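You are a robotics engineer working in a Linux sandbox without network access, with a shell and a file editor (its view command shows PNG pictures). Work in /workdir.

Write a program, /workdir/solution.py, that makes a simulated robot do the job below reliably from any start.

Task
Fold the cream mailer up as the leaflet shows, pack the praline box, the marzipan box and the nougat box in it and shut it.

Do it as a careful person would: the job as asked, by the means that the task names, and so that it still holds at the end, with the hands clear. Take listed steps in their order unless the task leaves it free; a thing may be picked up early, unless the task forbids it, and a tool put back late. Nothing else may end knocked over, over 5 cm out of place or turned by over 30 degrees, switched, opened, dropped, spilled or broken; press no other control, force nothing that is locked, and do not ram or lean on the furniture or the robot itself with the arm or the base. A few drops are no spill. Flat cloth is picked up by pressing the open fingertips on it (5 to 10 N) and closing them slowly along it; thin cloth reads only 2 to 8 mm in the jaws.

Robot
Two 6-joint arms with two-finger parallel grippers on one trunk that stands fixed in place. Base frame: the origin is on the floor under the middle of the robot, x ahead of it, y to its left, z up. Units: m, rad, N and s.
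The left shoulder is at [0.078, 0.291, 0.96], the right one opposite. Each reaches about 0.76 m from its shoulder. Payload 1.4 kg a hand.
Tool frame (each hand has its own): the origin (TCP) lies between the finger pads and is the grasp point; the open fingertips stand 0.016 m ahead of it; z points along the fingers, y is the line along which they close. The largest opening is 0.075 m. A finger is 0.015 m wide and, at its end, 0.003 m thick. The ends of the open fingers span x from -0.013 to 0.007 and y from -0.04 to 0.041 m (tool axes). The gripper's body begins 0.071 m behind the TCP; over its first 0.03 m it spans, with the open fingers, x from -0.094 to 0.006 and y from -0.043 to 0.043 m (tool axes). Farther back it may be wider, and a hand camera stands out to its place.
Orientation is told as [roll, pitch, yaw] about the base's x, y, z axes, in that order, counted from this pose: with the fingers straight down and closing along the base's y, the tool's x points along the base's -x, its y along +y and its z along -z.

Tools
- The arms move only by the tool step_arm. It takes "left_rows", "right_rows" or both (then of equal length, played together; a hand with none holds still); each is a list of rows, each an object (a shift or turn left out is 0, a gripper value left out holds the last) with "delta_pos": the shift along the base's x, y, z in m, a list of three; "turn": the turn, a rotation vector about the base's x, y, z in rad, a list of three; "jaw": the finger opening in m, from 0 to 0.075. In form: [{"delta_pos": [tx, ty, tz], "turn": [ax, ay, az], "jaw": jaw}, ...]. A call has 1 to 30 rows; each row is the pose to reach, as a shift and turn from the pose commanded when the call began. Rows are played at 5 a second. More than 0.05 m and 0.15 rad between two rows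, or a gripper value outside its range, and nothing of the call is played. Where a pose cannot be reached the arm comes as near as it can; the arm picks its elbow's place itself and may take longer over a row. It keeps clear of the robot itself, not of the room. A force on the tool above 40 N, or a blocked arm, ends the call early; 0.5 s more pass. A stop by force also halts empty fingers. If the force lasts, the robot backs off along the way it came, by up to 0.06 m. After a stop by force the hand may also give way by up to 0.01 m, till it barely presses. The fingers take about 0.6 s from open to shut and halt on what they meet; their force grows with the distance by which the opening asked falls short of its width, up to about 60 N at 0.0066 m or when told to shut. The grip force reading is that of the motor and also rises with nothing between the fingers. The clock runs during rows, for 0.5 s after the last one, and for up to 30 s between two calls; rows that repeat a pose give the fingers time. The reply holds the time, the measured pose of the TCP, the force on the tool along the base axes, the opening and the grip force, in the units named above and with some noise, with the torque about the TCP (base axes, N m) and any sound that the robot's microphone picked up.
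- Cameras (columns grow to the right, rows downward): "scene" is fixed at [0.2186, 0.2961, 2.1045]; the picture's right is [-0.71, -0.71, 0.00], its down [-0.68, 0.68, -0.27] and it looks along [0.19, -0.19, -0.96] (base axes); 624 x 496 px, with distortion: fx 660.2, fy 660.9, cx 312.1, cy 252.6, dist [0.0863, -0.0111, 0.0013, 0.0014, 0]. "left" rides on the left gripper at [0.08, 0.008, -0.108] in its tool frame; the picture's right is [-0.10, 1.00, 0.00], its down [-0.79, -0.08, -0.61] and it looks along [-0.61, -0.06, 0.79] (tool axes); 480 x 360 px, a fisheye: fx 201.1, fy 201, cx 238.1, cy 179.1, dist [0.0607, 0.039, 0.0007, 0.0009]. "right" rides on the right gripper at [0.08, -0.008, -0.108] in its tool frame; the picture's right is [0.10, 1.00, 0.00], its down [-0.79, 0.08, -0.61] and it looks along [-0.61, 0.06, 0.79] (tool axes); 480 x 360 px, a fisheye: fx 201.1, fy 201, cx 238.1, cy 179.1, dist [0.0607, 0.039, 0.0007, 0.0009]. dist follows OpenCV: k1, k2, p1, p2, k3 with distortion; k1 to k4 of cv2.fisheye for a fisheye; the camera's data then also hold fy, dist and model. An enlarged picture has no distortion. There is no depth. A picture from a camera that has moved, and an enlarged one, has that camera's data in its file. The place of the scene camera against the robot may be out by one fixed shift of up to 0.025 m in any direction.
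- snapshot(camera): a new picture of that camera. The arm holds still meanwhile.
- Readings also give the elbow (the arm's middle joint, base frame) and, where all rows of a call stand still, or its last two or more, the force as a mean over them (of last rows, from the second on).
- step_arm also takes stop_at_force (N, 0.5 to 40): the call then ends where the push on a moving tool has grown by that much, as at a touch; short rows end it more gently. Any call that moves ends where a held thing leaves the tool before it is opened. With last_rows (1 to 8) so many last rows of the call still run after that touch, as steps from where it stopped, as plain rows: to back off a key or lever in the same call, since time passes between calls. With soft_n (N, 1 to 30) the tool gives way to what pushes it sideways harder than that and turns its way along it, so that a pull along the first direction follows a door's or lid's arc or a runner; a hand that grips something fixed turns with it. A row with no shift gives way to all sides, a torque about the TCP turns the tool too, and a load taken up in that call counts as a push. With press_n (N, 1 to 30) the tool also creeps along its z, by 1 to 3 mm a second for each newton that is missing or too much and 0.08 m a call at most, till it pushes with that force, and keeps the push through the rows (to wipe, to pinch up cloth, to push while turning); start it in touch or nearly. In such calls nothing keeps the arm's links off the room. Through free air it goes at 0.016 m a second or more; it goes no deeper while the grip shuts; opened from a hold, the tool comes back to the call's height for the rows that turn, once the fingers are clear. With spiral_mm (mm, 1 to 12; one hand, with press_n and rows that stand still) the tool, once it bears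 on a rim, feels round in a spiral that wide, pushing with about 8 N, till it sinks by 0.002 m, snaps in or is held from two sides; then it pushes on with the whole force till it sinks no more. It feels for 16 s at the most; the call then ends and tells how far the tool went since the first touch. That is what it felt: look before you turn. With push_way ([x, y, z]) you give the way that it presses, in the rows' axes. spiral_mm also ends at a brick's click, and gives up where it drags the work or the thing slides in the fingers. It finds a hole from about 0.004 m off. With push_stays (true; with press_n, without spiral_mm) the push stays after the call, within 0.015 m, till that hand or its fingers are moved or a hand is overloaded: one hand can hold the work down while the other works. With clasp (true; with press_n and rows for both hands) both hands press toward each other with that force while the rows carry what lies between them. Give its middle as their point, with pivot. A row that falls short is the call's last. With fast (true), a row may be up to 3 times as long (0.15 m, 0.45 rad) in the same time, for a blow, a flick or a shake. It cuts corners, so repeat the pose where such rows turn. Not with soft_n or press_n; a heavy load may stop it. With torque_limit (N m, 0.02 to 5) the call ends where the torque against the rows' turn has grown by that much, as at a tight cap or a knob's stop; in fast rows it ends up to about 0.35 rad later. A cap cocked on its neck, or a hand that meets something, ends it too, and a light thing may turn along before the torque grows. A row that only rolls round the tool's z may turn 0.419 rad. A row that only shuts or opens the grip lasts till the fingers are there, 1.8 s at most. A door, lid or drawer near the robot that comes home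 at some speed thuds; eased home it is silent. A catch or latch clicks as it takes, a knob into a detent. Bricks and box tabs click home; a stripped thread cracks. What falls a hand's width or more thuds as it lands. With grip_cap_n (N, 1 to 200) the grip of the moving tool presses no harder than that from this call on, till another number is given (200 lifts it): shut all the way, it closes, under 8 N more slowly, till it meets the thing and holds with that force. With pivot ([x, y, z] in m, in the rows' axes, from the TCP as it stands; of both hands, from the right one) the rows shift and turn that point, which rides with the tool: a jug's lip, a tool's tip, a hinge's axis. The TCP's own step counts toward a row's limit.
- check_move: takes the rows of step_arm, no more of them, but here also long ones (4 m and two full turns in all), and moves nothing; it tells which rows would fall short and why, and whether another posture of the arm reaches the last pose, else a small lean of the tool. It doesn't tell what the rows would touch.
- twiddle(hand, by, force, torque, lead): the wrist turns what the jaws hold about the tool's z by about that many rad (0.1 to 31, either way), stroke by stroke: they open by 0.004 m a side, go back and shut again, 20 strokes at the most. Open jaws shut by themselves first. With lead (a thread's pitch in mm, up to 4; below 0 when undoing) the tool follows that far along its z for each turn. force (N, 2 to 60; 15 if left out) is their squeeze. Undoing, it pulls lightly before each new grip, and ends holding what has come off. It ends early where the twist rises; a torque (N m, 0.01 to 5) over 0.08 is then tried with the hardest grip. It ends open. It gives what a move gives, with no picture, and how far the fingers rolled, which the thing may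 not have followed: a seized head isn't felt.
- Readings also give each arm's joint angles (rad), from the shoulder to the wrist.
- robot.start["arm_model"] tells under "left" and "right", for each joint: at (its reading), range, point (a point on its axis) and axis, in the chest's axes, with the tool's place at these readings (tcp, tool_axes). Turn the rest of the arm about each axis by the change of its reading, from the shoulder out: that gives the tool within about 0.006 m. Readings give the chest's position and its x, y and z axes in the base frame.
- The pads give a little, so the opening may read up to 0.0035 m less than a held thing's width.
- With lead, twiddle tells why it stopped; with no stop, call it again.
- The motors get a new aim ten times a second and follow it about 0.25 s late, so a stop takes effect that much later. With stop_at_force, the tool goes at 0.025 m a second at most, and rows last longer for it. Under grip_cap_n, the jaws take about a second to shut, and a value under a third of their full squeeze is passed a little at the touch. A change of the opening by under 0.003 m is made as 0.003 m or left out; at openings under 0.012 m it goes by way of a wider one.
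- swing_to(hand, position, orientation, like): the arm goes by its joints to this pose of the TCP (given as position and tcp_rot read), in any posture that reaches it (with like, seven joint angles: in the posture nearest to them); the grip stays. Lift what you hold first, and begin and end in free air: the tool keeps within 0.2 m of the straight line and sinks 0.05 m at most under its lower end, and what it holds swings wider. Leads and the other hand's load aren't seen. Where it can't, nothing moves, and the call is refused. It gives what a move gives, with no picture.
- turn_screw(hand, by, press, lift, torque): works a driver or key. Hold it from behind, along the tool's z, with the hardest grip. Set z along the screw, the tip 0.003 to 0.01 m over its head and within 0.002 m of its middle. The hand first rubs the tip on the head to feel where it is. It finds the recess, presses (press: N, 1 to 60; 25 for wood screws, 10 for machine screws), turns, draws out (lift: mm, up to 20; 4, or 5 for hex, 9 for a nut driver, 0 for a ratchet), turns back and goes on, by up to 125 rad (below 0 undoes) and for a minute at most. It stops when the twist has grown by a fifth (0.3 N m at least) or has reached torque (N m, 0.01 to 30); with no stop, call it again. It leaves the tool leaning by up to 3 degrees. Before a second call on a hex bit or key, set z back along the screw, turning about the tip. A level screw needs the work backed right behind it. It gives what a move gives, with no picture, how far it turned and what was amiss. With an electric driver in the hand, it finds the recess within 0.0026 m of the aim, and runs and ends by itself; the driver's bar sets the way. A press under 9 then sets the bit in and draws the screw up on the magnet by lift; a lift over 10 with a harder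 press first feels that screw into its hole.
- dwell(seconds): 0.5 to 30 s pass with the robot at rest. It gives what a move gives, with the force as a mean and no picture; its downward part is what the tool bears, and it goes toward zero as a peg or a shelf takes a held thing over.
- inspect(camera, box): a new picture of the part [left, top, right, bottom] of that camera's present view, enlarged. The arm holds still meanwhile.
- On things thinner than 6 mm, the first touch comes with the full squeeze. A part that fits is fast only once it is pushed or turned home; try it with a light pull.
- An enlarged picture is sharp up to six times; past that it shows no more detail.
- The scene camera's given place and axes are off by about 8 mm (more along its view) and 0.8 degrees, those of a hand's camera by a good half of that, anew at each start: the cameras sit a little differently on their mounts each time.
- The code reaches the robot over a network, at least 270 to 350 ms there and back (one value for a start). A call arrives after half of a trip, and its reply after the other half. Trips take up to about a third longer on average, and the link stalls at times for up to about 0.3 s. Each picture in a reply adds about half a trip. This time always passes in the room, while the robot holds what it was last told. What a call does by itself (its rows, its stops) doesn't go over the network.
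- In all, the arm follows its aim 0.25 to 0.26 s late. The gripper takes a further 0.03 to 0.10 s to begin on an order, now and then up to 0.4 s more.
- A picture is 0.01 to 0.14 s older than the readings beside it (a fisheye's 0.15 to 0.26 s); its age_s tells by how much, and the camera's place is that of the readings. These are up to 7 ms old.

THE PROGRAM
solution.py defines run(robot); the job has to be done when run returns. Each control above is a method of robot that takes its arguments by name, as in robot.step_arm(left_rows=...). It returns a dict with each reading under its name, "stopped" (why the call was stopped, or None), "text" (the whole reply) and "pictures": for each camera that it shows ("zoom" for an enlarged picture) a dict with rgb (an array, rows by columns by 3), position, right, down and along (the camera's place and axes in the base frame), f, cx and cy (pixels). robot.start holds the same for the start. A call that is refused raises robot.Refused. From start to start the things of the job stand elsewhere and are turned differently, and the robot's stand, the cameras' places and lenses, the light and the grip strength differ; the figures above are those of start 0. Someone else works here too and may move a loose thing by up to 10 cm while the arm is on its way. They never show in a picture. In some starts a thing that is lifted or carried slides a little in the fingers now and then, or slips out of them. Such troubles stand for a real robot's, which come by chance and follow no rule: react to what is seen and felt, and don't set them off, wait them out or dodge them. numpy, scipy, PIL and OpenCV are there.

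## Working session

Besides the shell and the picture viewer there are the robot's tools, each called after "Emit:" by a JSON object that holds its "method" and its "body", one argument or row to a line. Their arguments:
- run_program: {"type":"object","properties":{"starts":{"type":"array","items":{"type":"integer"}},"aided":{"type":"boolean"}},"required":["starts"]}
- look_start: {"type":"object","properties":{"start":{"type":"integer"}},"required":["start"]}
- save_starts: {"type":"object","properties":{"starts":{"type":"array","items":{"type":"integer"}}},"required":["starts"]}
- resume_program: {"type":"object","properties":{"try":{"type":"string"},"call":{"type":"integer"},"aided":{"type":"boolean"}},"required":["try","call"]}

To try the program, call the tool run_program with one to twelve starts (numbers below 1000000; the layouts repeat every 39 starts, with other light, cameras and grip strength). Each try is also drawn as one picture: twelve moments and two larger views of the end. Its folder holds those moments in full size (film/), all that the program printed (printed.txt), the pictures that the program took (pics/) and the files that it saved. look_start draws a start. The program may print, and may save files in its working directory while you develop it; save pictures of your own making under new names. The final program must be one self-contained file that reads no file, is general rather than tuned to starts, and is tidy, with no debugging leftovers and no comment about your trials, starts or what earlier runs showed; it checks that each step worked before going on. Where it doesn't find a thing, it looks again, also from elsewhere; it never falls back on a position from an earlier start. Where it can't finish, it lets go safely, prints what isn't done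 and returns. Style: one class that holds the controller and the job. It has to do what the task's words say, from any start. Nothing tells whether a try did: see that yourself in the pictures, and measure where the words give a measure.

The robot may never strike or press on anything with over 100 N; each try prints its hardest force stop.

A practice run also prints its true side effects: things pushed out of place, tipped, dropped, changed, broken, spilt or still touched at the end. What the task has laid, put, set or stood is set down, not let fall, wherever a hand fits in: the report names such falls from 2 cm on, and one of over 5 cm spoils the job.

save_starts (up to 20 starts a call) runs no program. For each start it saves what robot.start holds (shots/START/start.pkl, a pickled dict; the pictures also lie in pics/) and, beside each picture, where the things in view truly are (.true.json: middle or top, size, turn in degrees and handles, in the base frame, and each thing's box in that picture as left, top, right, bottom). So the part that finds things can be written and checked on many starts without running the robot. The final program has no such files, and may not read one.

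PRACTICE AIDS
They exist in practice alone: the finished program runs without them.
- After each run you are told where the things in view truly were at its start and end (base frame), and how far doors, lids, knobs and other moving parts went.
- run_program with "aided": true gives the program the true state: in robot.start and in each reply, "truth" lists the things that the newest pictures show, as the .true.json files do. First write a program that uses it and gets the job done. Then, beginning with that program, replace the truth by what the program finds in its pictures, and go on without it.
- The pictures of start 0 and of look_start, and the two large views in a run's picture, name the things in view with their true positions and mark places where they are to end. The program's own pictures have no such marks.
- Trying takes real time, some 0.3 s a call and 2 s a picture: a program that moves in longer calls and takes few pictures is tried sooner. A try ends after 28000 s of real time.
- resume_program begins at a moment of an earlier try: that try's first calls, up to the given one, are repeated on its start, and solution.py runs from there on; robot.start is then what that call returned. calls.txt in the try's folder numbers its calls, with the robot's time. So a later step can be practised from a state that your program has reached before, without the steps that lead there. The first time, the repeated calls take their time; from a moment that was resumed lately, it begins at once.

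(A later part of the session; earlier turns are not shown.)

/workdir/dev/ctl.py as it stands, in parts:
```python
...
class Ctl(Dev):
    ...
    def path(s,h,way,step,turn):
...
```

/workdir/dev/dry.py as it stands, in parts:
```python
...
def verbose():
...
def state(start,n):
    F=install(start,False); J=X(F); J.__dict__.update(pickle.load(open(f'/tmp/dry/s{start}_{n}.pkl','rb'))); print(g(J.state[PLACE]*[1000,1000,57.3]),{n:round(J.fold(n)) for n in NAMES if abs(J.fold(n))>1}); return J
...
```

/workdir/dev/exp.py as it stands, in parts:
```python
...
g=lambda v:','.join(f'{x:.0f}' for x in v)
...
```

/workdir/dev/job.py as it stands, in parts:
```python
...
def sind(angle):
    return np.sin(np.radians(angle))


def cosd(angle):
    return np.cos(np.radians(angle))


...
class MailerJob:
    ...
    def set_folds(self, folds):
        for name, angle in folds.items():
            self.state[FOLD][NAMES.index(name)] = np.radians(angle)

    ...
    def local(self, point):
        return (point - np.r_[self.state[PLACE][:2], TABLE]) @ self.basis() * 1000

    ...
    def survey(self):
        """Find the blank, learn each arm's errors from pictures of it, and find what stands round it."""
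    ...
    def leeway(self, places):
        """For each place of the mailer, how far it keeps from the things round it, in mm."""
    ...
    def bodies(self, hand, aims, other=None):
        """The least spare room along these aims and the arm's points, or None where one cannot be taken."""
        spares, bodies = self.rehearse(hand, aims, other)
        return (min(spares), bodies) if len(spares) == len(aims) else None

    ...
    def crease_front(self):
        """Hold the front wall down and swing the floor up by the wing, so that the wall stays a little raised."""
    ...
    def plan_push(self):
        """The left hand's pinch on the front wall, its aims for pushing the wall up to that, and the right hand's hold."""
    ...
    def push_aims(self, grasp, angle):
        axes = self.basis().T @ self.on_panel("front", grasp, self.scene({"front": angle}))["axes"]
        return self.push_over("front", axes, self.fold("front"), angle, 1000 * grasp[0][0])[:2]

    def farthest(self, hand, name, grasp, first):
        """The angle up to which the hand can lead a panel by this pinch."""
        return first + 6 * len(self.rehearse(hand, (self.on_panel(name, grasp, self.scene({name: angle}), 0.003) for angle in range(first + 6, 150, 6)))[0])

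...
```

```bash
cd /workdir; sed -n 752,775p dev/job.py; cat dev/exp.py; cat solution.py; cat dev/dry.py; cat dev/dryall.py; cat dev/batch.sh
```

```text
        """By pixel, against the table's wood and on a log scale: how light it is in red, and its green and blue against its red."""
        def split(colour):
            shade = np.log(colour + 12)
            return shade - shade[..., :1] * (0, 1, 1)

        colour, seen, points = self.top_view(view, TABLE, 0.008)
        wood = split(colour[seen & (points[..., 0] > self.table_edge) & (points[..., 1] > -0.4)])
        if len(wood) > 200:
            warm = np.percentile(wood[:, 2], 15)
            self.wood[view["hand"]] = np.median(wood[wood[:, 2] < warm + 0.3], 0)
        return np.float32(split(view["smooth"]) - self.wood[view["hand"]])

    def off_blank(self, points):
        """Which of these points on the table lie well clear of the flat blank."""
        return look_up(GAPS.min(0), self.local(points) / 1000) > 30

    def find_table_edge(self, views):
        """Where the table begins: ahead of that line the wood's grain runs across, and no joints of the floor show."""
        rough, count = 0, 0
        for view in views:
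            colour, seen, points = self.top_view(view, TABLE, 0.004)
            shade = np.log(colour[..., 0] + 12)
            seen = cv2.erode(np.uint8(seen & self.off_blank(points) & (np.abs(points[..., 1] - 0.3) < 0.26)), np.ones((7, 3)))[2:]
            rough, count = rough + ((np.abs(shade[2:] - shade[:-2]) > 0.08) * seen).sum(0), count + seen.sum(0)
import sys, pickle, time, glob
sys.path.insert(0,'/workdir/dev')
from job import *
import job
np.set_printoptions(precision=1,suppress=True,linewidth=170)
def short(n): return ''.join(w[0] for w in n.replace('cream mailer','').split()).upper() if n!='cream mailer' else 'M'
def jobname(n): return n.replace('cream mailer ','').replace('wall top','top').replace(' wall','').replace('lid wing','wing').replace(' flap','')
g=lambda v:','.join(f'{x:.0f}' for x in v)
class Proxy:
    def __init__(s,robot,J): s._r=robot; s._J=J; s.start=robot.start; s.Refused=robot.Refused
    def __getattr__(s,name):
        def call(**kw):
            J=s._J; J.calls+=1; r=getattr(s._r,name)(**kw); J.take(r)
            with open('log.pkl','ab') as f: pickle.dump(dict(call=J.calls,name=name,reply={k:v for k,v in r.items() if k!='pictures'},state=J.state.copy(),cov=J.cov.astype(np.float32) if name=='snapshot' else None,lens=J.lens,sent=dict(J.sent),last=dict(J.last),T=dict(J.T),reading={k:v for k,v in J.reading.items() if k not in('pictures','text','truth','arm_model')},tag=J.tag,all={k:v for k,v in J.__dict__.items() if k not in('robot','reading')}|dict(reading={k:v for k,v in J.reading.items() if k!='pictures'})),f)
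            return r
        return call
class X(MailerJob):
    dry=False
    def draw(s,*a): pass
    def __init__(s,robot,resume=None):
        s.calls=0; s.T={}; s.tag=''
        if isinstance(resume,tuple):
            d=glob.glob(f'/workdir/runs/{resume[0]}_*')[0]; e=[e for e in readlog(d+'/log.pkl') if e['call']==resume[1]][0]
            s.fill(robot); s.__dict__.update(e['all']); s.robot=Proxy(robot,s)
            if e['name'] not in('snapshot','inspect'): s.reading=e['reply']
            if isinstance(s.blocks,list): s.blocks={'platform':PLATFORM,'leaflet':s.blocks[-1]}; true_blocks(s,s.T)
        elif resume:
            s.fill(robot); s.__dict__.update(pickle.load(open(resume,'rb'))); s.robot=Proxy(robot,s)
        else:
            super().__init__(Proxy(robot,s)); s.take(robot.start)
    def fill(s,robot):
        MailerJob.__init__(s,type('R',(),dict(start=pickle.load(open('/workdir/shots/12/start.pkl','rb')))))
    def true_place(s):
        m=s.T['cream mailer']; return np.r_[m['centre'][:2],np.radians(m['yaw'])]
    quiet=False
    def note(s,doing):
        s.tag=doing; print(f"== #{s.calls} {s.reading['clock']:.0f}s {doing}")
        if doing.startswith(s.until): raise SystemExit
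    until=()
    def locate(s,views):
        t=time.process_time(); fit=super().locate(views)
        if s.T and not s.dry:
            m=s.T['cream mailer']; d=s.state[PLACE]-s.true_place(); d[2]=wrapped(d[2])
            o=[f"{short(n)}{t_['now']:.0f}{s.fold(jobname(n))-t_['now']:+.0f}"+('' if n in s.fresh else '?') for n,t_ in s.T.items() if 'now' in t_ and jobname(n) not in s.latched and max(abs(t_['now']),abs(s.fold(jobname(n))))>4]
            print(f"#{s.calls} {''.join(v['hand'][0] for v in views)} fit{fit*100:.0f} {g(s.true_place()*[1000,1000,57.3])} e{g(d*[1000,1000,57.3])}"+(f" tilt{m['tilt']}" if m['tilt'] else ''),*o)
        elif not s.dry: print(f"#{s.calls} fit{fit*100:.0f} {g(s.state[PLACE]*[1000,1000,57.3])}",*[f'{short(n)}{s.fold(n):.0f}' for n in NAMES if n not in s.latched and abs(s.fold(n))>4])
        return fit
    def why(s,h,aim,other=None): return why(s,h,aim,other)
    def peak(s,h,name,folds): s.show([h],f'peak {g(folds.values())}')
    def take(s,r):
        s.fresh={t['name'] for t in r.get('truth',[])}
        s.T.update({t['name']:t for t in r.get('truth',[])})
    def mark(s,name):
        s.tag=name; d={k:v for k,v in s.__dict__.items() if k!='robot'}; d['reading']={k:v for k,v in s.reading.items() if k!='pictures'}
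        pickle.dump(d,open(f'{name}.pkl','wb')); print(f'[{name} call {s.calls}]')
    def truth(s):
        m=s.T.get('cream mailer')
        return ((f"{m['centre'][0]*1000:.0f},{m['centre'][1]*1000:.0f},{m['yaw']:.0f}"+(f" tilt{m['tilt']}" if m['tilt'] else '')) if m else '')+' '+' '.join(f"{short(n)}={t['now']:.0f}{'' if n in s.fresh else '?'}" for n,t in s.T.items() if 'now' in t and abs(t['now'])>1.4)
    def show(s,hands=HANDS,tag=''):
        L=s.reading; o=f"{tag} {L['clock']:.0f}s"
        for h in hands:
            p,R=s.pose(h); at=s.last[h]['at']; pd,Rd=s.true_pose(h,s.last[h]['q'])
            o+=f" {h[0]}={g(s.local(p+R@at))} e={g((p+R@at-pd-Rd@at)@s.basis()*1000)} r={np.degrees(np.linalg.norm(turn_of(R@Rd.T))):.0f} F={','.join(f'{x:.1f}' for x in s.force(h)@s.basis())} w={L[h+'_width']*1000:.0f}"
        ex=[l for l in L['text'].split('\n') if l and not l.startswith(('left_','right_','left joints','right joints','clock','chest'))]
        print(f'#{s.calls}',o,L['stopped'] or '',ex or '','|',s.truth())
    def go(s,left=None,right=None,tag='',quiet=False,free=False,**kw):
        ways={h:(w if isinstance(w,list) else [w]) for h,w in(('left',left),('right',right)) if w is not None}
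        ok=s.travel(ways,**kw) if free else s.move(ways,**kw)
        if not quiet or not ok: s.show(ways,tag)
        return ok
    def st(s,h,aims,tag='',**kw):
        ok=s.steer(h,aims,**kw); s.show([h],tag+f' trim{g(s.trim[h]*1000)}'); return ok
    def use_truth(s):
        for n,t in s.T.items():
            if 'now' in t and n in s.fresh and jobname(n) in NAMES: s.state[FOLD.start+NAMES.index(jobname(n))]=np.radians(t['now']); s.rests[jobname(n)]=s.rests[jobname(n)] if any(CARRIES[NAMES.index(jobname(n)),NAMES.index(v[0])] for v in s.held.values()) else t['now']
    def zoom(s,p,half):
        if not hasattr(s,'cam'): s.cam={k:v for k,v in s.snap('scene').items() if k not in('rgb','smooth')}
        c=s.cam; P=s.world(np.array(p,float)); u=project(c,P); r=half/1000/np.linalg.norm(P-c['place'])*c['f']
        s.robot.inspect(camera='scene',box=[int(max(0,u[0]-r)),int(max(0,u[1]-r*.8)),int(min(623,u[0]+r)),int(min(495,u[1]+r*.8))])
def base(p,yaw=0,pitch=0,roll=0,**kw):
    return dict(point=np.array(p,float),axes=Rotation.from_euler('zyx',[yaw,pitch,roll],degrees=True).as_matrix()@DOWNWARD,**kw)
def readlog(f):
    out=[]
    with open(f,'rb') as h:
        while True:
            try: out.append(pickle.load(h))
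            except EOFError: return out

def desc(J,name,p):
    if not p: return 'NONE'
    h,gr,hold,path=p; o=h[0]
    for f in (path[0],path[-1]):
        a=J.on_panel(name,gr,J.scene(f)); z=-a['axes'][:,2]@J.basis(); o+=f" [{g(f.values())}] up={g(z*100)}"
    return o+f" hold {g(J.local(hold['point'])[:2])} lean {np.degrees(np.arccos(-hold['axes'][2,2])):.0f}"

def why(J,h,aim,other=None):
    """which limit binds for this aim"""
    place=aim['point']-aim['axes']@aim['at']; q,ok=J.joints_for(h,place,aim['axes'],J.chain[h]['rest']); P=J.body(h,q,aim['jaw']); rots,shifts=aim['scene']; touch=aim.get('touch',{})
    reach=np.r_[(TIP[2]-HAND[:,2])*1000,np.full(len(P)-len(HAND),1e3)]; loc=(P-shifts[:,None])@rots
    gaps=np.hypot(look_up(GAPS,loc,np.arange(len(NAMES))[:,None])/2,loc[...,2]*1000)-5; D={}
    part=lambda i:'arm' if i>=len(HAND) else g(HAND[i]*1000)
    for k,n in enumerate(NAMES):
        x=np.where(reach<touch.get(n,0),99,gaps[k]); D[n+'@'+part(x.argmin())]=x.min()
    x=np.where(reach>=touch.get('table',0),(P[:,2]-TABLE)*1000-4,99); D['table@'+part(x.argmin())]=x.min()
    for i,(c,yaw,half) in J.blocks.items():
        x=np.where(reach<touch.get(i,0),99,(np.abs((P-c)@turn(UP*yaw))-half).max(1)*1000-8); D[f'{i}@'+part(x.argmin())]=x.min()
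    lim=J.chain[h]['limits']; x=70*(np.minimum(q-lim[:,0],lim[:,1]-q)-(0.1,0.1,0.2,0.08,0.15,0.08)); D[f'joint{x.argmin()}']=x.min() if ok else -99
    if other is not None: D['other']=other.query(P)[0].min()*1000-22
    return ' '.join(f'{k}={v:.0f}' for k,v in sorted(D.items(),key=lambda x:x[1])[:3])

def true_blocks(J,T):
    for n in TREATS:
        t=T[n]; J.blocks[n]=(np.array(t['centre']),np.radians(t['yaw']),np.array(TREATS[n]))
    t=T['marzipan box']; J.blocks['board']=(np.r_[t['centre'][:2],.725],np.radians(t['yaw']),np.array([.12,.07,.005]))
import sys; sys.path.insert(0,'/workdir/dev')
from exp import *
def run(robot):
    J=X(robot); job.MOST_TRIES=2; X.until=('folding',)
    try:
        J.survey(); print(); print('edge',round(J.table_edge,3),{k:g(v[0]*1000) for k,v in J.blocks.items() if k!='platform'})
        print(J.work())
    except SystemExit: pass
import sys, os, pickle, types, runpy
sys.path.insert(0,'/workdir/dev')
import exp, job
from exp import *
from scipy.spatial import cKDTree
from plot import Plot, save
def cloud(w):
    F=[]
    for z in np.r_[16:-30:-3,-30:-65:-6]:
        xs=np.interp(z,[-54,-49,-40,-21,16],[-96,-75,-57,-39,-7]); t=np.interp(z,[-64,-50,-40,-11,16],[24,22,18.6,6.6,2])
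        for x in np.linspace(xs,6.5,max(3,int((6.5-xs)/5))):
            for s in(1,-1): F+=[(x,s*w/2,z),(x,s*(w/2+t),z)]
    B=[(x,y,z) for x in np.linspace(-96,6,14) for y in np.linspace(-43,43,12) for z in(-58,-72,-85) if z!=-72 or abs(y)>42 or x in(-96,6)]
    B+=[(-44+29*np.cos(a),29*np.sin(a),z) for a in np.arange(0,6.28,.3) for z in np.arange(-85,-200,-8)]
    B+=[(x,y,-125) for x in np.arange(-15,75,6) for y in(-7,7)]+[(85+x,y,-115+z) for x in(-16,0,16) for y in(-22,0,22) for z in(-16,0,16)]
    return np.array(F+B)/1000
def panel_cloud(k):
    uv=np.stack(np.meshgrid(np.arange(-230,230,3.),np.arange(-130,290,3.)),-1).reshape(-1,2)/1000; uv=uv[covered(MASKS[k],uv)]; return np.c_[uv,0*uv[:,0]]
PC=[panel_cloud(k) for k in range(len(NAMES))]
def body(J,h,row):
    p,R=J.true_pose(h,row['q']); C=cloud(row['jaw']*1000); pts=J.forward(h,row['q'])[2]
    arm=np.concatenate([np.linspace(pts[i],pts[i+1],8) for i in(1,2,3)]); return p+C@R.T,C,arm
SHOTS=[]
def draw(J,title=''):
    rots,shifts=J.frames(); P=[Plot(-260,260,-10,300,400,gx=50,title=title+' u-z'),Plot(-220,300,-10,300,400,gx=50,title='v-z'),Plot(-260,260,-150,160,400,gx=50,title='u-v')]; ax=[[0,2],[1,2],[0,1]]
    for p,a in zip(P,ax):
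        for k,n in enumerate(NAMES): p.line(J.local(np.c_[np.array(PANELS[n][3])/1000,np.zeros(len(PANELS[n][3]))]@rots[k].T+shifts[k])[:,a],6,True)
        for i,h in enumerate(HANDS):
            W,_,arm=body(J,h,J.last[h]); p.dots(J.local(W)[:,a],i,.6); p.line(J.local(arm)[:,a],i,t=2)
    SHOTS.extend(P); save(SHOTS[-15:],3)
class Fake:
    class Refused(Exception): pass
    def __init__(s,start): s.start=start; s.clock=0
    def reply(s):
        J=s.J; r=dict(clock=s.clock,stopped=None,text='')
        for h in HANDS:
            q=J.last[h]['q']; p,R=J.forward(h,q)[:2]
            r.update({h+'_position':p,h+'_tcp_rot':Rotation.from_matrix(R@DOWNWARD).as_euler('xyz'),h+'_joint angles':np.insert(q,2,0),h+'_width':max(J.jaw[h],0.002),h+'_ft_force':np.zeros(3),h+'_wrist_torque':np.zeros(3),h+'_grip_force':0})
        return r
    def step_arm(s,**kw):
        for h in HANDS:
            rows=kw.get(h+'_rows')
            if rows:
                P=np.array([[0,0,0]]+[r['delta_pos'] for r in rows]); Q=Rotation.from_rotvec([[0,0,0]]+[r['turn'] for r in rows])
                a=np.linalg.norm(np.diff(P,axis=0),axis=1).max(); b=(Q[1:]*Q[:-1].inv()).magnitude().max(); n=len(rows)
                if a>0.048 or b>0.145: print('   !! ROW TOO LONG',h,round(a,3),round(b,3))
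        s.clock+=n*.2+.85; return s.reply()
    def dwell(s,seconds): s.clock+=seconds; return s.reply()
EDGES=[300,216,256,170,192,162,288,310,276,162,240,308,284,162,240,208,288,162,292,284,232,208,162,280,296,228,162,162,162,228,308,292,240,162,310,208,200,248,260]
LEAF={}
def install(start,check=True):
    L=pickle.load(open('/workdir/dev/layouts.pkl','rb'))[start%39]; m=L['cream mailer']; st=pickle.load(open(f'/workdir/shots/{start%39}/start.pkl','rb')); F=Fake(st)
    init=X.__init__
    def new(s,robot,resume=None):
        init(s,robot,resume); s.robot=F; F.J=s; s.dry=True; F.clock=0
        if not resume:
            s.state[PLACE]=*m['centre'][:2],np.radians(m['yaw']); s.T=dict(L); true_blocks(s,L); s.table_edge=EDGES[start%39]/1000
            s.blocks['leaflet']=(np.array([LEAF.get(start%39,EDGES[start%39]+450)/1000+.1,m['centre'][1]-.03,.72]),0.,np.array([.1,.2,.3]))
    X.__init__=new
    def snap(s,c): F.clock+=.6; return dict(hand=c)
    X.snap=snap; X.track=lambda s,*a,**k:1.0; X.seat_camera=X.track; X.zoom=X.use_truth=lambda s,*a,**k:None; X.search_blank=lambda s,v:(1.0,s.state[PLACE].copy())
    X.mark=lambda s,n:print(f'[{n}] {F.clock:.0f}s'); X.draw=draw; X.show=lambda s,*a:None
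    move=X.move
    def checked(s,ways,pace=30,trimmed=False,cap=200):
        plans={h:s.plan(h,a,pace) for h,a in ways.items()}; n=max(map(len,plans.values())); worst={}; state=s.state.copy()
        def note(k,d,i):
            if d<worst.get(k,(1e9,))[0]: worst[k]=(d,i)
        for i in range(1,n):
            rows={h:plans[h][min(i,len(plans[h])-1)] if h in plans else s.last[h] for h in HANDS}
            for h in plans:
                for name,a in rows[h].get('folds',{}).items(): state[FOLD.start+NAMES.index(name)]=np.radians(a)
            rots,shifts=s.frames(state); B={h:body(s,h,rows[h]) for h in HANDS}
            Cm={h:body(s,h,dict(rows[h],q=s.inverse(h,*s.command(h,rows[h]),rows[h]['q'])[0])) if np.abs(rows[h]['load']).max()>3 else B[h] for h in HANDS}
            note('cmd hands',cKDTree(Cm['left'][0]).query(Cm['right'][0])[0].min()*1000-10,i)
            note('hands',cKDTree(B['left'][0]).query(B['right'][0])[0].min()*1000-20,i)
            note('arms',min(cKDTree(B['left'][2]).query(B['right'][2])[0].min()-0.08,cKDTree(B['left'][2]).query(B['right'][0])[0].min()-.04,cKDTree(B['right'][2]).query(B['left'][0])[0].min()-.04)*1000-20,i)
            for h in HANDS:
                W,C,arm=B[h]; far=C[:,2]<-0.006; T=cKDTree(W[far])
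                if h in plans:
                    note(h+' table',(W[far,2].min()-TABLE)*1000-8,i); lim=s.chain[h]['limits']; d=np.minimum(rows[h]['q']-lim[:,0],lim[:,1]-rows[h]['q']); d[2]-=.15; note(f'{h} joint{d.argmin()}',d.min()*100-6,i)
                    low=W[W[:,2]<0.93]
                    if len(low): note(h+' platform',(low[:,0].min()-0.14)*1000,i)
                for k,name in enumerate(NAMES):
                    if not any(name in a.get('touch',{}) for a in ways.get(h,[])) and (h in plans): note(f'{h}~{name}',T.query(PC[k]@rots[k].T+shifts[k],distance_upper_bound=.02)[0].min()*1000-5,i)
        bad={k:v for k,v in worst.items() if v[0]<0}
        if bad:
            fr=[f for f in __import__('traceback').extract_stack() if f.name not in('go','st','steer','travel','checked','<module>','_run_code','run_path','_run_module_code')][-2:]
            print('  ',' '.join(f'{f.name}:{f.lineno}' for f in fr),f'({n-1} rows)',', '.join(f'{k} {d:.0f}@{i}' for k,(d,i) in bad.items()))
        return move(s,ways,pace,trimmed,cap)
    if check: X.move=checked
    def locate(s,views):
        s.rests.update({n:s.fold(n) for n,l in zip(NAMES,s.led()) if not l}); return 1.0
    X.locate=locate; X.spot_treat=lambda s,v,n:n in s.blocks; X.gripping=lambda s,h:h in s.held or bool(s.carried); X.check_grip=lambda s,n:None; X.survey=lambda s:s.look()
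    roll=X.roll_side
    def rolled(s,*a): roll(s,*a); s.clicks=2
    X.roll_side=rolled
    return F
def verbose():
    sup=X.suppose
    def suppose(s,places,plan):
        def p():
            try: return plan()
            except Setback as e: print('     at',g(s.state[PLACE]*[1000,1000,57.3]),e); raise
        if len(places)==0: print('     no places')
        return sup(s,places,p)
    X.suppose=suppose
def state(start,n):
    F=install(start,False); J=X(F); J.__dict__.update(pickle.load(open(f'/tmp/dry/s{start}_{n}.pkl','rb'))); print(g(J.state[PLACE]*[1000,1000,57.3]),{n:round(J.fold(n)) for n in NAMES if abs(J.fold(n))>1}); return J
if __name__=='__main__':
    F=install(int(sys.argv[1]) if len(sys.argv)>1 else 4); os.makedirs('/tmp/dry',exist_ok=True); os.chdir('/tmp/dry')
    runpy.run_path('/workdir/solution.py')['run'](F); print('dry time',round(F.clock))
import sys; sys.path.insert(0,'/workdir/dev')
from dry import *
import cProfile, pstats
"""dryall.py START [step-number] [check] [prof]"""
start=int(sys.argv[1]); F=install(start,'check' in sys.argv); os.makedirs('/tmp/dry',exist_ok=True); os.chdir('/tmp/dry')
job.MOST_TRIES=1
if 'v' in sys.argv: verbose()
J=X(F); t0=time.process_time(); n=0
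def note(s,d):
    global n; n+=1
    pickle.dump({k:v for k,v in s.__dict__.items() if k!='robot'},open(f'/tmp/dry/s{start}_{n}.pkl','wb'))
    print(f"== {n} {d} sim {F.clock:.0f} cpu {time.process_time()-t0:.0f} at {g(s.state[PLACE]*[1000,1000,57.3])}",flush=True)
X.note=note
if len(sys.argv)>2 and sys.argv[2].isdigit(): J.__dict__.update(pickle.load(open(f'/tmp/dry/s{start}_{sys.argv[2]}.pkl','rb'))); n=int(sys.argv[2])-1
else: J.survey()
pr=cProfile.Profile()
if 'prof' in sys.argv: pr.enable()
print('LEFT:',J.work(),f'sim {F.clock:.0f} cpu {time.process_time()-t0:.0f}')
if 'prof' in sys.argv: pr.disable(); pstats.Stats(pr).strip_dirs().sort_stats('cumtime').print_stats(32)
#!/bin/bash
export OMP_NUM_THREADS=1 OPENBLAS_NUM_THREADS=1; mkdir -p /tmp/out
for s in "$@"; do nice python3 /workdir/dev/dryall.py $s > /tmp/out/$s.txt 2>&1; done
```

```bash
cd /workdir
tail -n 8 /tmp/out/6.txt; tail -n 6 /tmp/out/2.txt; tail -n 6 /tmp/out/22.txt; grep -l tight /tmp/out/*.txt; grep -h "Setback" /tmp/out/*.txt | sort | uniq -c; sed -n '/lead\|#1[0-2][0-9]/p' runs/040_start12/printed.txt | cut -c1-220 | head -30
```

```text
== 4 folding the right side sim 241 cpu 25 at 420,200,-102
side [395. 100. -90.] (-15, -15) [ -38.1 -107.9    0. ] [0.9 0.5 0. ]
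== 5 folding the left side sim 420 cpu 42 at 395,100,-90
side [395. 100. -90.] (-15, -15) [  26.2 -106.     0. ] [-0.8  0.6  0. ]
== 6 packing the praline box sim 553 cpu 49 at 395,100,-90
praline box (180, 27, 0, 0) 15
Setback in packing the praline box: the right hand cannot reach [ 0.6 -0.3  0.8] [-0.1  1.4  0.2  1.2  1.3 -0.6].
LEFT: packing the praline box sim 600 cpu 49
== 2 raising the back wall sim 150 cpu 22 at 337,249,-107
back 162.0 [113.1 184.8   0. ] [-1.  -0.3  0. ] [-30. -42.   4.]
Setback in raising the back wall: the hands find no place where they can work on the mailer.
== 3 creasing the front wall sim 212 cpu 37 at 337,249,-107
Setback in creasing the front wall: the hands find no place where they can work on the mailer.
LEFT: creasing the front wall sim 216 cpu 58
== 2 raising the back wall sim 125 cpu 16 at 315,220,-105
back 162.0 [113.1 184.8   0. ] [-1.  -0.3  0. ] [ -0. -42.   4.]
Setback in raising the back wall: the hands find no place where they can work on the mailer.
== 3 creasing the front wall sim 188 cpu 30 at 315,220,-105
Setback in creasing the front wall: the hands find no place where they can work on the mailer.
LEFT: creasing the front wall sim 192 cpu 48
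/tmp/out/28.txt
/tmp/out/3.txt
      2 Setback in creasing the front wall: the hands find no place where they can work on the mailer.
      1 Setback in packing the praline box: the right hand cannot reach [ 0.6 -0.3  0.8] [-0.1  1.4  0.2  1.2  1.3 -0.6].
      2 Setback in raising the back wall: the hands find no place where they can work on the mailer.
#100  272s l=-29,-54,3 e=1,-11,-1 r=2 F=0.8,2.6,-14.3 w=0 r=99,157,29 e=-2,-2,-1 r=1 F=2.6,-0.7,0.8 w=2   | 360,199,-110 RLW=50
#101 18,0,38 ff -0,-2,1 275s r=106,145,55 e=-1,-2,0 r=1 F=-0.4,-1.9,0.6 w=2   | 360,199,-110 tilt4 FW=4 BW=8 L=5 RLW=38
#103 41,0,22 ff -1,-4,-0 278s r=113,124,83 e=1,-1,3 r=1 F=-1.3,-5.0,-0.6 w=2   | 360,198,-110 tilt7 FW=7 LOW=2 BW=24 L=10 RLW=21
#105 64,0,8 ff -2,-5,-2 282s r=116,90,97 e=1,-5,-1 r=1 F=-0.4,-5.8,-1.7 w=2   | 360,198,-110 tilt1 FW=2 BW=62 RLW=8
#107 88,0,2 ff -2,-5,-5 285s r=117,46,102 e=2,-10,-4 r=2 F=-0.2,-5.1,-3.8 w=2   | 360,198,-110 BW=93 L=-5
#109 111,-11,-3 ff -2,-5,-7 289s r=118,16,94 e=3,-10,-8 r=2 F=1.8,-5.3,-5.7 w=2   | 360,198,-111 BW=116 L=-16 RLW=-4
#111 134,-34,-8 ff -1,-3,-9 292s r=118,1,81 e=4,-7,-8 r=2 F=3.3,-3.9,-7.8 w=2   | 360,198,-111 BW=137 RBE=-4 L=-36 RLW=-8
#113 156,-56,-14 ff -1,-2,-11 294s r=118,-4,69 e=5,-2,0 r=2 F=-5.7,-2.7,-16.4 w=2   | 360,198,-111 BW=148 RBE=-31 L=-48 RLW=-13
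#115 162,-62,-15 ff -1,-1,-11 297s r=118,-8,59 e=5,-4,-4 r=2 F=-5.4,-2.1,-17.3 w=2   | 361,198,-111 BW=159 RBE=-72 L=-60 RLW=-15
#125 look 320s 361,198,-110 BW=87? RBE=-38 LBE=-38? L=-33
```

```bash
cd /workdir; export OMP_NUM_THREADS=1; cat > /tmp/t.py <<'E'
import sys; sys.path.insert(0,'/workdir/dev')
from dry import *
verbose()
J=state(int(sys.argv[1]),3)
print(J.table_edge,{k:(g(v[0]*1000),round(np.degrees(v[1]))) for k,v in J.blocks.items()})
try: J.crease_front()
except Setback as e: print(e)
E
python3 /tmp/t.py 2; python3 /tmp/t.py 22; sed -n '/#1[0-3][0-9]\|#[7-9][0-9]/p' runs/052_start12/printed.txt | cut -c1-250 | head -20
```

```text
337,249,-107 {'back': 91, 'lid': -31, 'right back ear': -38, 'right wing': -2, 'left back ear': -38}
0.256 {'platform': ('-100,0,500', 0), 'praline box': ('364,-43,739', -41), 'marzipan box': ('422,-95,738', -41), 'nougat box': ('481,-146,738', -41), 'board': ('422,-95,725', -41), 'leaflet': ('806,218,720', 0)}
     at 420,280,-92 the hands find no way to push the front wall over
     at 445,240,-82 the right hand cannot take the right wing
     at 395,280,-92 the hands find no way to push the front wall over
     at 445,280,-92 the hands find no way to push the front wall over
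     at 420,280,-102 the hands find no way to push the front wall over
     at 420,280,-82 the right hand cannot take the right wing
     at 395,280,-102 the hands find no way to push the front wall over
     at 395,280,-82 the hands find no way to push the front wall over
     at 445,280,-102 the hands find no way to push the front wall over
     at 445,280,-82 the right hand cannot take the right wing
     at 420,320,-92 the hands find no way to push the front wall over
     at 370,280,-92 the hands find no way to push the front wall over
     at 395,320,-92 the hands find no way to push the front wall over
     at 445,320,-92 the hands find no way to push the front wall over
the hands find no place where they can work on the mailer
315,220,-105 {'back': 91, 'lid': -31, 'right back ear': -38, 'right wing': -2, 'left back ear': -38}
0.162 {'platform': ('-100,0,500', 0), 'praline box': ('431,-29,739', -90), 'marzipan box': ('430,-107,738', -90), 'nougat box': ('430,-185,738', -90), 'board': ('430,-107,725', -90), 'leaflet': ('712,247,720', 0)}
     at 420,280,-92 the hands find no way to push the front wall over
     at 395,280,-92 the hands find no way to push the front wall over
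     at 445,280,-92 the right hand cannot take the right wing
     at 420,280,-102 the hands find no way to push the front wall over
     at 420,280,-82 the right hand cannot take the right wing
     at 395,280,-102 the hands find no way to push the front wall over
     at 395,280,-82 the hands find no way to push the front wall over
     at 445,280,-102 the hands find no way to push the front wall over
     at 445,280,-82 the right hand cannot take the right wing
     at 420,320,-92 the hands find no way to push the front wall over
     at 370,280,-92 the hands find no way to push the front wall over
     at 395,320,-92 the hands find no way to push the front wall over
     at 445,320,-92 the right hand cannot take the right wing
     at 420,320,-102 the hands find no way to push the front wall over
the hands find no place where they can work on the mailer
#70 lr fit93 376,195,-105 e-4,2,0 RLW48-3
== #70 197s raising the back wall
#75 r fit92 375,195,-105 e-4,-2,0 RLW48+2
#80 peak 162,-62,-15,-75,-75 240s r=105,-5,123 e=-4,7,23 r=6 F=-7.4,-0.4,-12.0 w=2   | 377,197,-105 BW=133 L=-28 RLW=-14
#86 l fit61 421,196,-89 e-1,1,0 tilt1 BW70+16 RBE-0-13 LBE-0-32 L-11-22
#90 peak 75 290s r=112,-137,194 e=-0,1,-2 r=0 F=2.0,-3.8,1.3 w=2   | 386,192,-89 tilt72 FW=71 LOW=2 BW=76 L=-12
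#97 lr fit76 421,195,-88 e-4,3,0 FW29-1? BW70+5? RBE-0-4 LBE0-34 L-11-8?
== #97 314s raising the back wall
#101 r fit57 421,195,-88 e-3,6,-1 FW29-0 BW70+4 RBE-0-4 LBE0-34 L-11-6?
#106 peak 162,-62,-15,-75,-75 353s r=113,3,92 e=0,10,16 r=2 F=-2.2,-0.9,-7.0 w=2   | 421,195,-88 FW=29 BW=136 RBE=-2 L=-34 RLW=-13
#114 rl fit81 417,195,-89 e-4,4,1 FW29-1? BW75+2? LBE-1-38 L-18-3?
== #114 378s raising the front wall
#118 l fit66 417,195,-89 e-5,1,-0 FW29+1 BW75+1 LBE-1-38? L-18-3
#120 peak 76 401s l=-30,-69,51 e=0,-2,1 r=0 F=-0.0,2.7,0.4 w=33   | 418,196,-89 FW=71 BW=74 L=-18?
#125 peak  420s l=-30,-29,45 e=-0,4,5 r=1 F=0.3,-0.8,-6.4 w=2   | 420,196,-90 FW=116 BW=74 L=-18
#131 lr fit77 422,198,-89 e-4,3,0 FW63-0? BW73+1? LBE-1-38 L-18-2
```

```bash
cd /workdir; export OMP_NUM_THREADS=1; cat > /tmp/t.py <<'E'
import sys; sys.path.insert(0,'/workdir/dev')
from dry import *
J=state(int(sys.argv[1]),3)
J.set_folds({'front':31})
J.last['right']=dict(J.last['right'],q=J.chain['right']['rest'])
for x,y,yaw in product((.40,.42,.44,.46),(.2,.22,.24,.26,.28),(-122,-112,-102,-92,-82,-72,-62)):
    P=np.array([x,y,np.radians(yaw)]); lw=J.leeway(P[None])[0]
    if lw<12: continue
    J.state[PLACE]=P; n=0
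    for slant, angle in product((0, 8, 16, 24), (62, 69, 76)):
        grasp = J.grasp((-0.03, -0.098, 0), (sind(slant), cosd(slant), 0), 1)
        aims = sum(J.push_aims(grasp, angle), [])[::2]
        clear = J.bodies("left", aims)
        if clear and J.farthest("left", "front", grasp, angle) > 112: n+=1
    ok=''
    if n:
        try: r=J.plan_push(); ok='OK'+g(J.local(r[2]['point']))
        except Setback: ok='nohold'
    print(g(P*[1000,1000,57.3]),f'lee{lw:.0f} n{n}',ok,end=' | ')
E
python3 /tmp/t.py 2; echo; python3 /tmp/t.py 22
```

```text
337,249,-107 {'back': 91, 'lid': -31, 'right back ear': -38, 'right wing': -2, 'left back ear': -38}
400,200,-62 lee12 n2 OK64,16,4 | 400,220,-122 lee21 n0  | 400,220,-62 lee18 n0  | 400,240,-122 lee34 n0  | 400,240,-72 lee17 n0  | 400,240,-62 lee32 n0  | 400,260,-122 lee47 n0  | 400,260,-112 lee13 n0  | 400,260,-72 lee32 n0  | 400,260,-62 lee47 n0  | 400,280,-122 lee61 n0  | 400,280,-112 lee26 n0  | 400,280,-102 lee17 n0  | 400,280,-92 lee16 n0  | 400,280,-82 lee20 n0  | 400,280,-72 lee47 n0  | 400,280,-62 lee62 n0  | 420,200,-62 lee18 n3 OK64,16,4 | 420,220,-72 lee15 n0  | 420,220,-62 lee29 n0  | 420,240,-122 lee19 n0  | 420,240,-72 lee30 n0  | 420,240,-62 lee44 n0  | 420,260,-122 lee32 n0  | 420,260,-82 lee18 n0  | 420,260,-72 lee45 n0  | 420,260,-62 lee59 n0  | 420,280,-122 lee45 n0  | 420,280,-112 lee18 n0  | 420,280,-102 lee22 n0  | 420,280,-92 lee21 n0  | 420,280,-82 lee34 n0  | 420,280,-72 lee60 n0  | 420,280,-62 lee74 n0  | 440,200,-72 lee13 n0  | 440,200,-62 lee27 n3 OK52,-8,4 | 440,220,-72 lee28 n0  | 440,220,-62 lee42 n0  | 440,240,-82 lee16 n0  | 440,240,-72 lee43 n0  | 440,240,-62 lee57 n0  | 440,260,-122 lee17 n0  | 440,260,-82 lee32 n0  | 440,260,-72 lee58 n0  | 440,260,-62 lee72 n0  | 440,280,-122 lee30 n0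  | 440,280,-112 lee24 n0  | 440,280,-102 lee23 n0  | 440,280,-92 lee25 n0  | 440,280,-82 lee47 n0  | 440,280,-72 lee73 n0  | 440,280,-62 lee88 n0  | 460,200,-72 lee26 n0  | 460,200,-62 lee40 n3 OK64,4,4 | 460,220,-82 lee14 n0  | 460,220,-72 lee41 n0  | 460,220,-62 lee55 n0  | 460,240,-82 lee30 n0  | 460,240,-72 lee56 n0  | 460,240,-62 lee71 n0  | 460,260,-112 lee14 n0  | 460,260,-102 lee15 n0  | 460,260,-92 lee23 n0  | 460,260,-82 lee45 n0  | 460,260,-72 lee71 n0  | 460,260,-62 lee86 n0  | 460,280,-122 lee25 n0  | 460,280,-112 lee28 n0  | 460,280,-102 lee28 n0  | 460,280,-92 lee38 n0  | 460,280,-82 lee60 n0  | 460,280,-72 lee86 n0  | 460,280,-62 lee100 n0  | 
315,220,-105 {'back': 91, 'lid': -31, 'right back ear': -38, 'right wing': -2, 'left back ear': -38}
400,200,-122 lee12 n0  | 400,220,-122 lee21 n0  | 400,240,-122 lee29 n0  | 400,260,-122 lee38 n0  | 400,260,-112 lee26 n0  | 400,260,-102 lee22 n0  | 400,260,-92 lee24 n0  | 400,260,-82 lee21 n0  | 400,260,-72 lee23 n0  | 400,260,-62 lee31 n0  | 400,280,-122 lee55 n0  | 400,280,-112 lee46 n0  | 400,280,-102 lee42 n0  | 400,280,-92 lee44 n0  | 400,280,-82 lee41 n0  | 400,280,-72 lee43 n0  | 400,280,-62 lee51 n0  | 420,240,-122 lee18 n0  | 420,260,-122 lee35 n0  | 420,260,-112 lee26 n0  | 420,260,-102 lee22 n0  | 420,260,-92 lee24 n0  | 420,260,-82 lee21 n0  | 420,260,-72 lee23 n0  | 420,260,-62 lee31 n0  | 420,280,-122 lee35 n0  | 420,280,-112 lee46 n0  | 420,280,-102 lee42 n0  | 420,280,-92 lee44 n0  | 420,280,-82 lee41 n0  | 420,280,-72 lee43 n0  | 420,280,-62 lee46 n0  | 440,240,-122 lee15 n0  | 440,260,-122 lee15 n0  | 440,260,-112 lee26 n0  | 440,260,-102 lee22 n0  | 440,260,-92 lee24 n0  | 440,260,-82 lee21 n0  | 440,260,-72 lee23 n0  | 440,260,-62 lee26 n0  | 440,280,-122 lee15 n0  | 440,280,-112 lee26 n0  | 440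,280,-102 lee30 n0  | 440,280,-92 lee37 n0  | 440,280,-82 lee32 n0  | 440,280,-72 lee27 n0  | 440,280,-62 lee26 n0  | 460,260,-92 lee17 n0  | 460,260,-82 lee12 n0  | 460,280,-92 lee17 n0  | 460,280,-82 lee12 n0  | 
```

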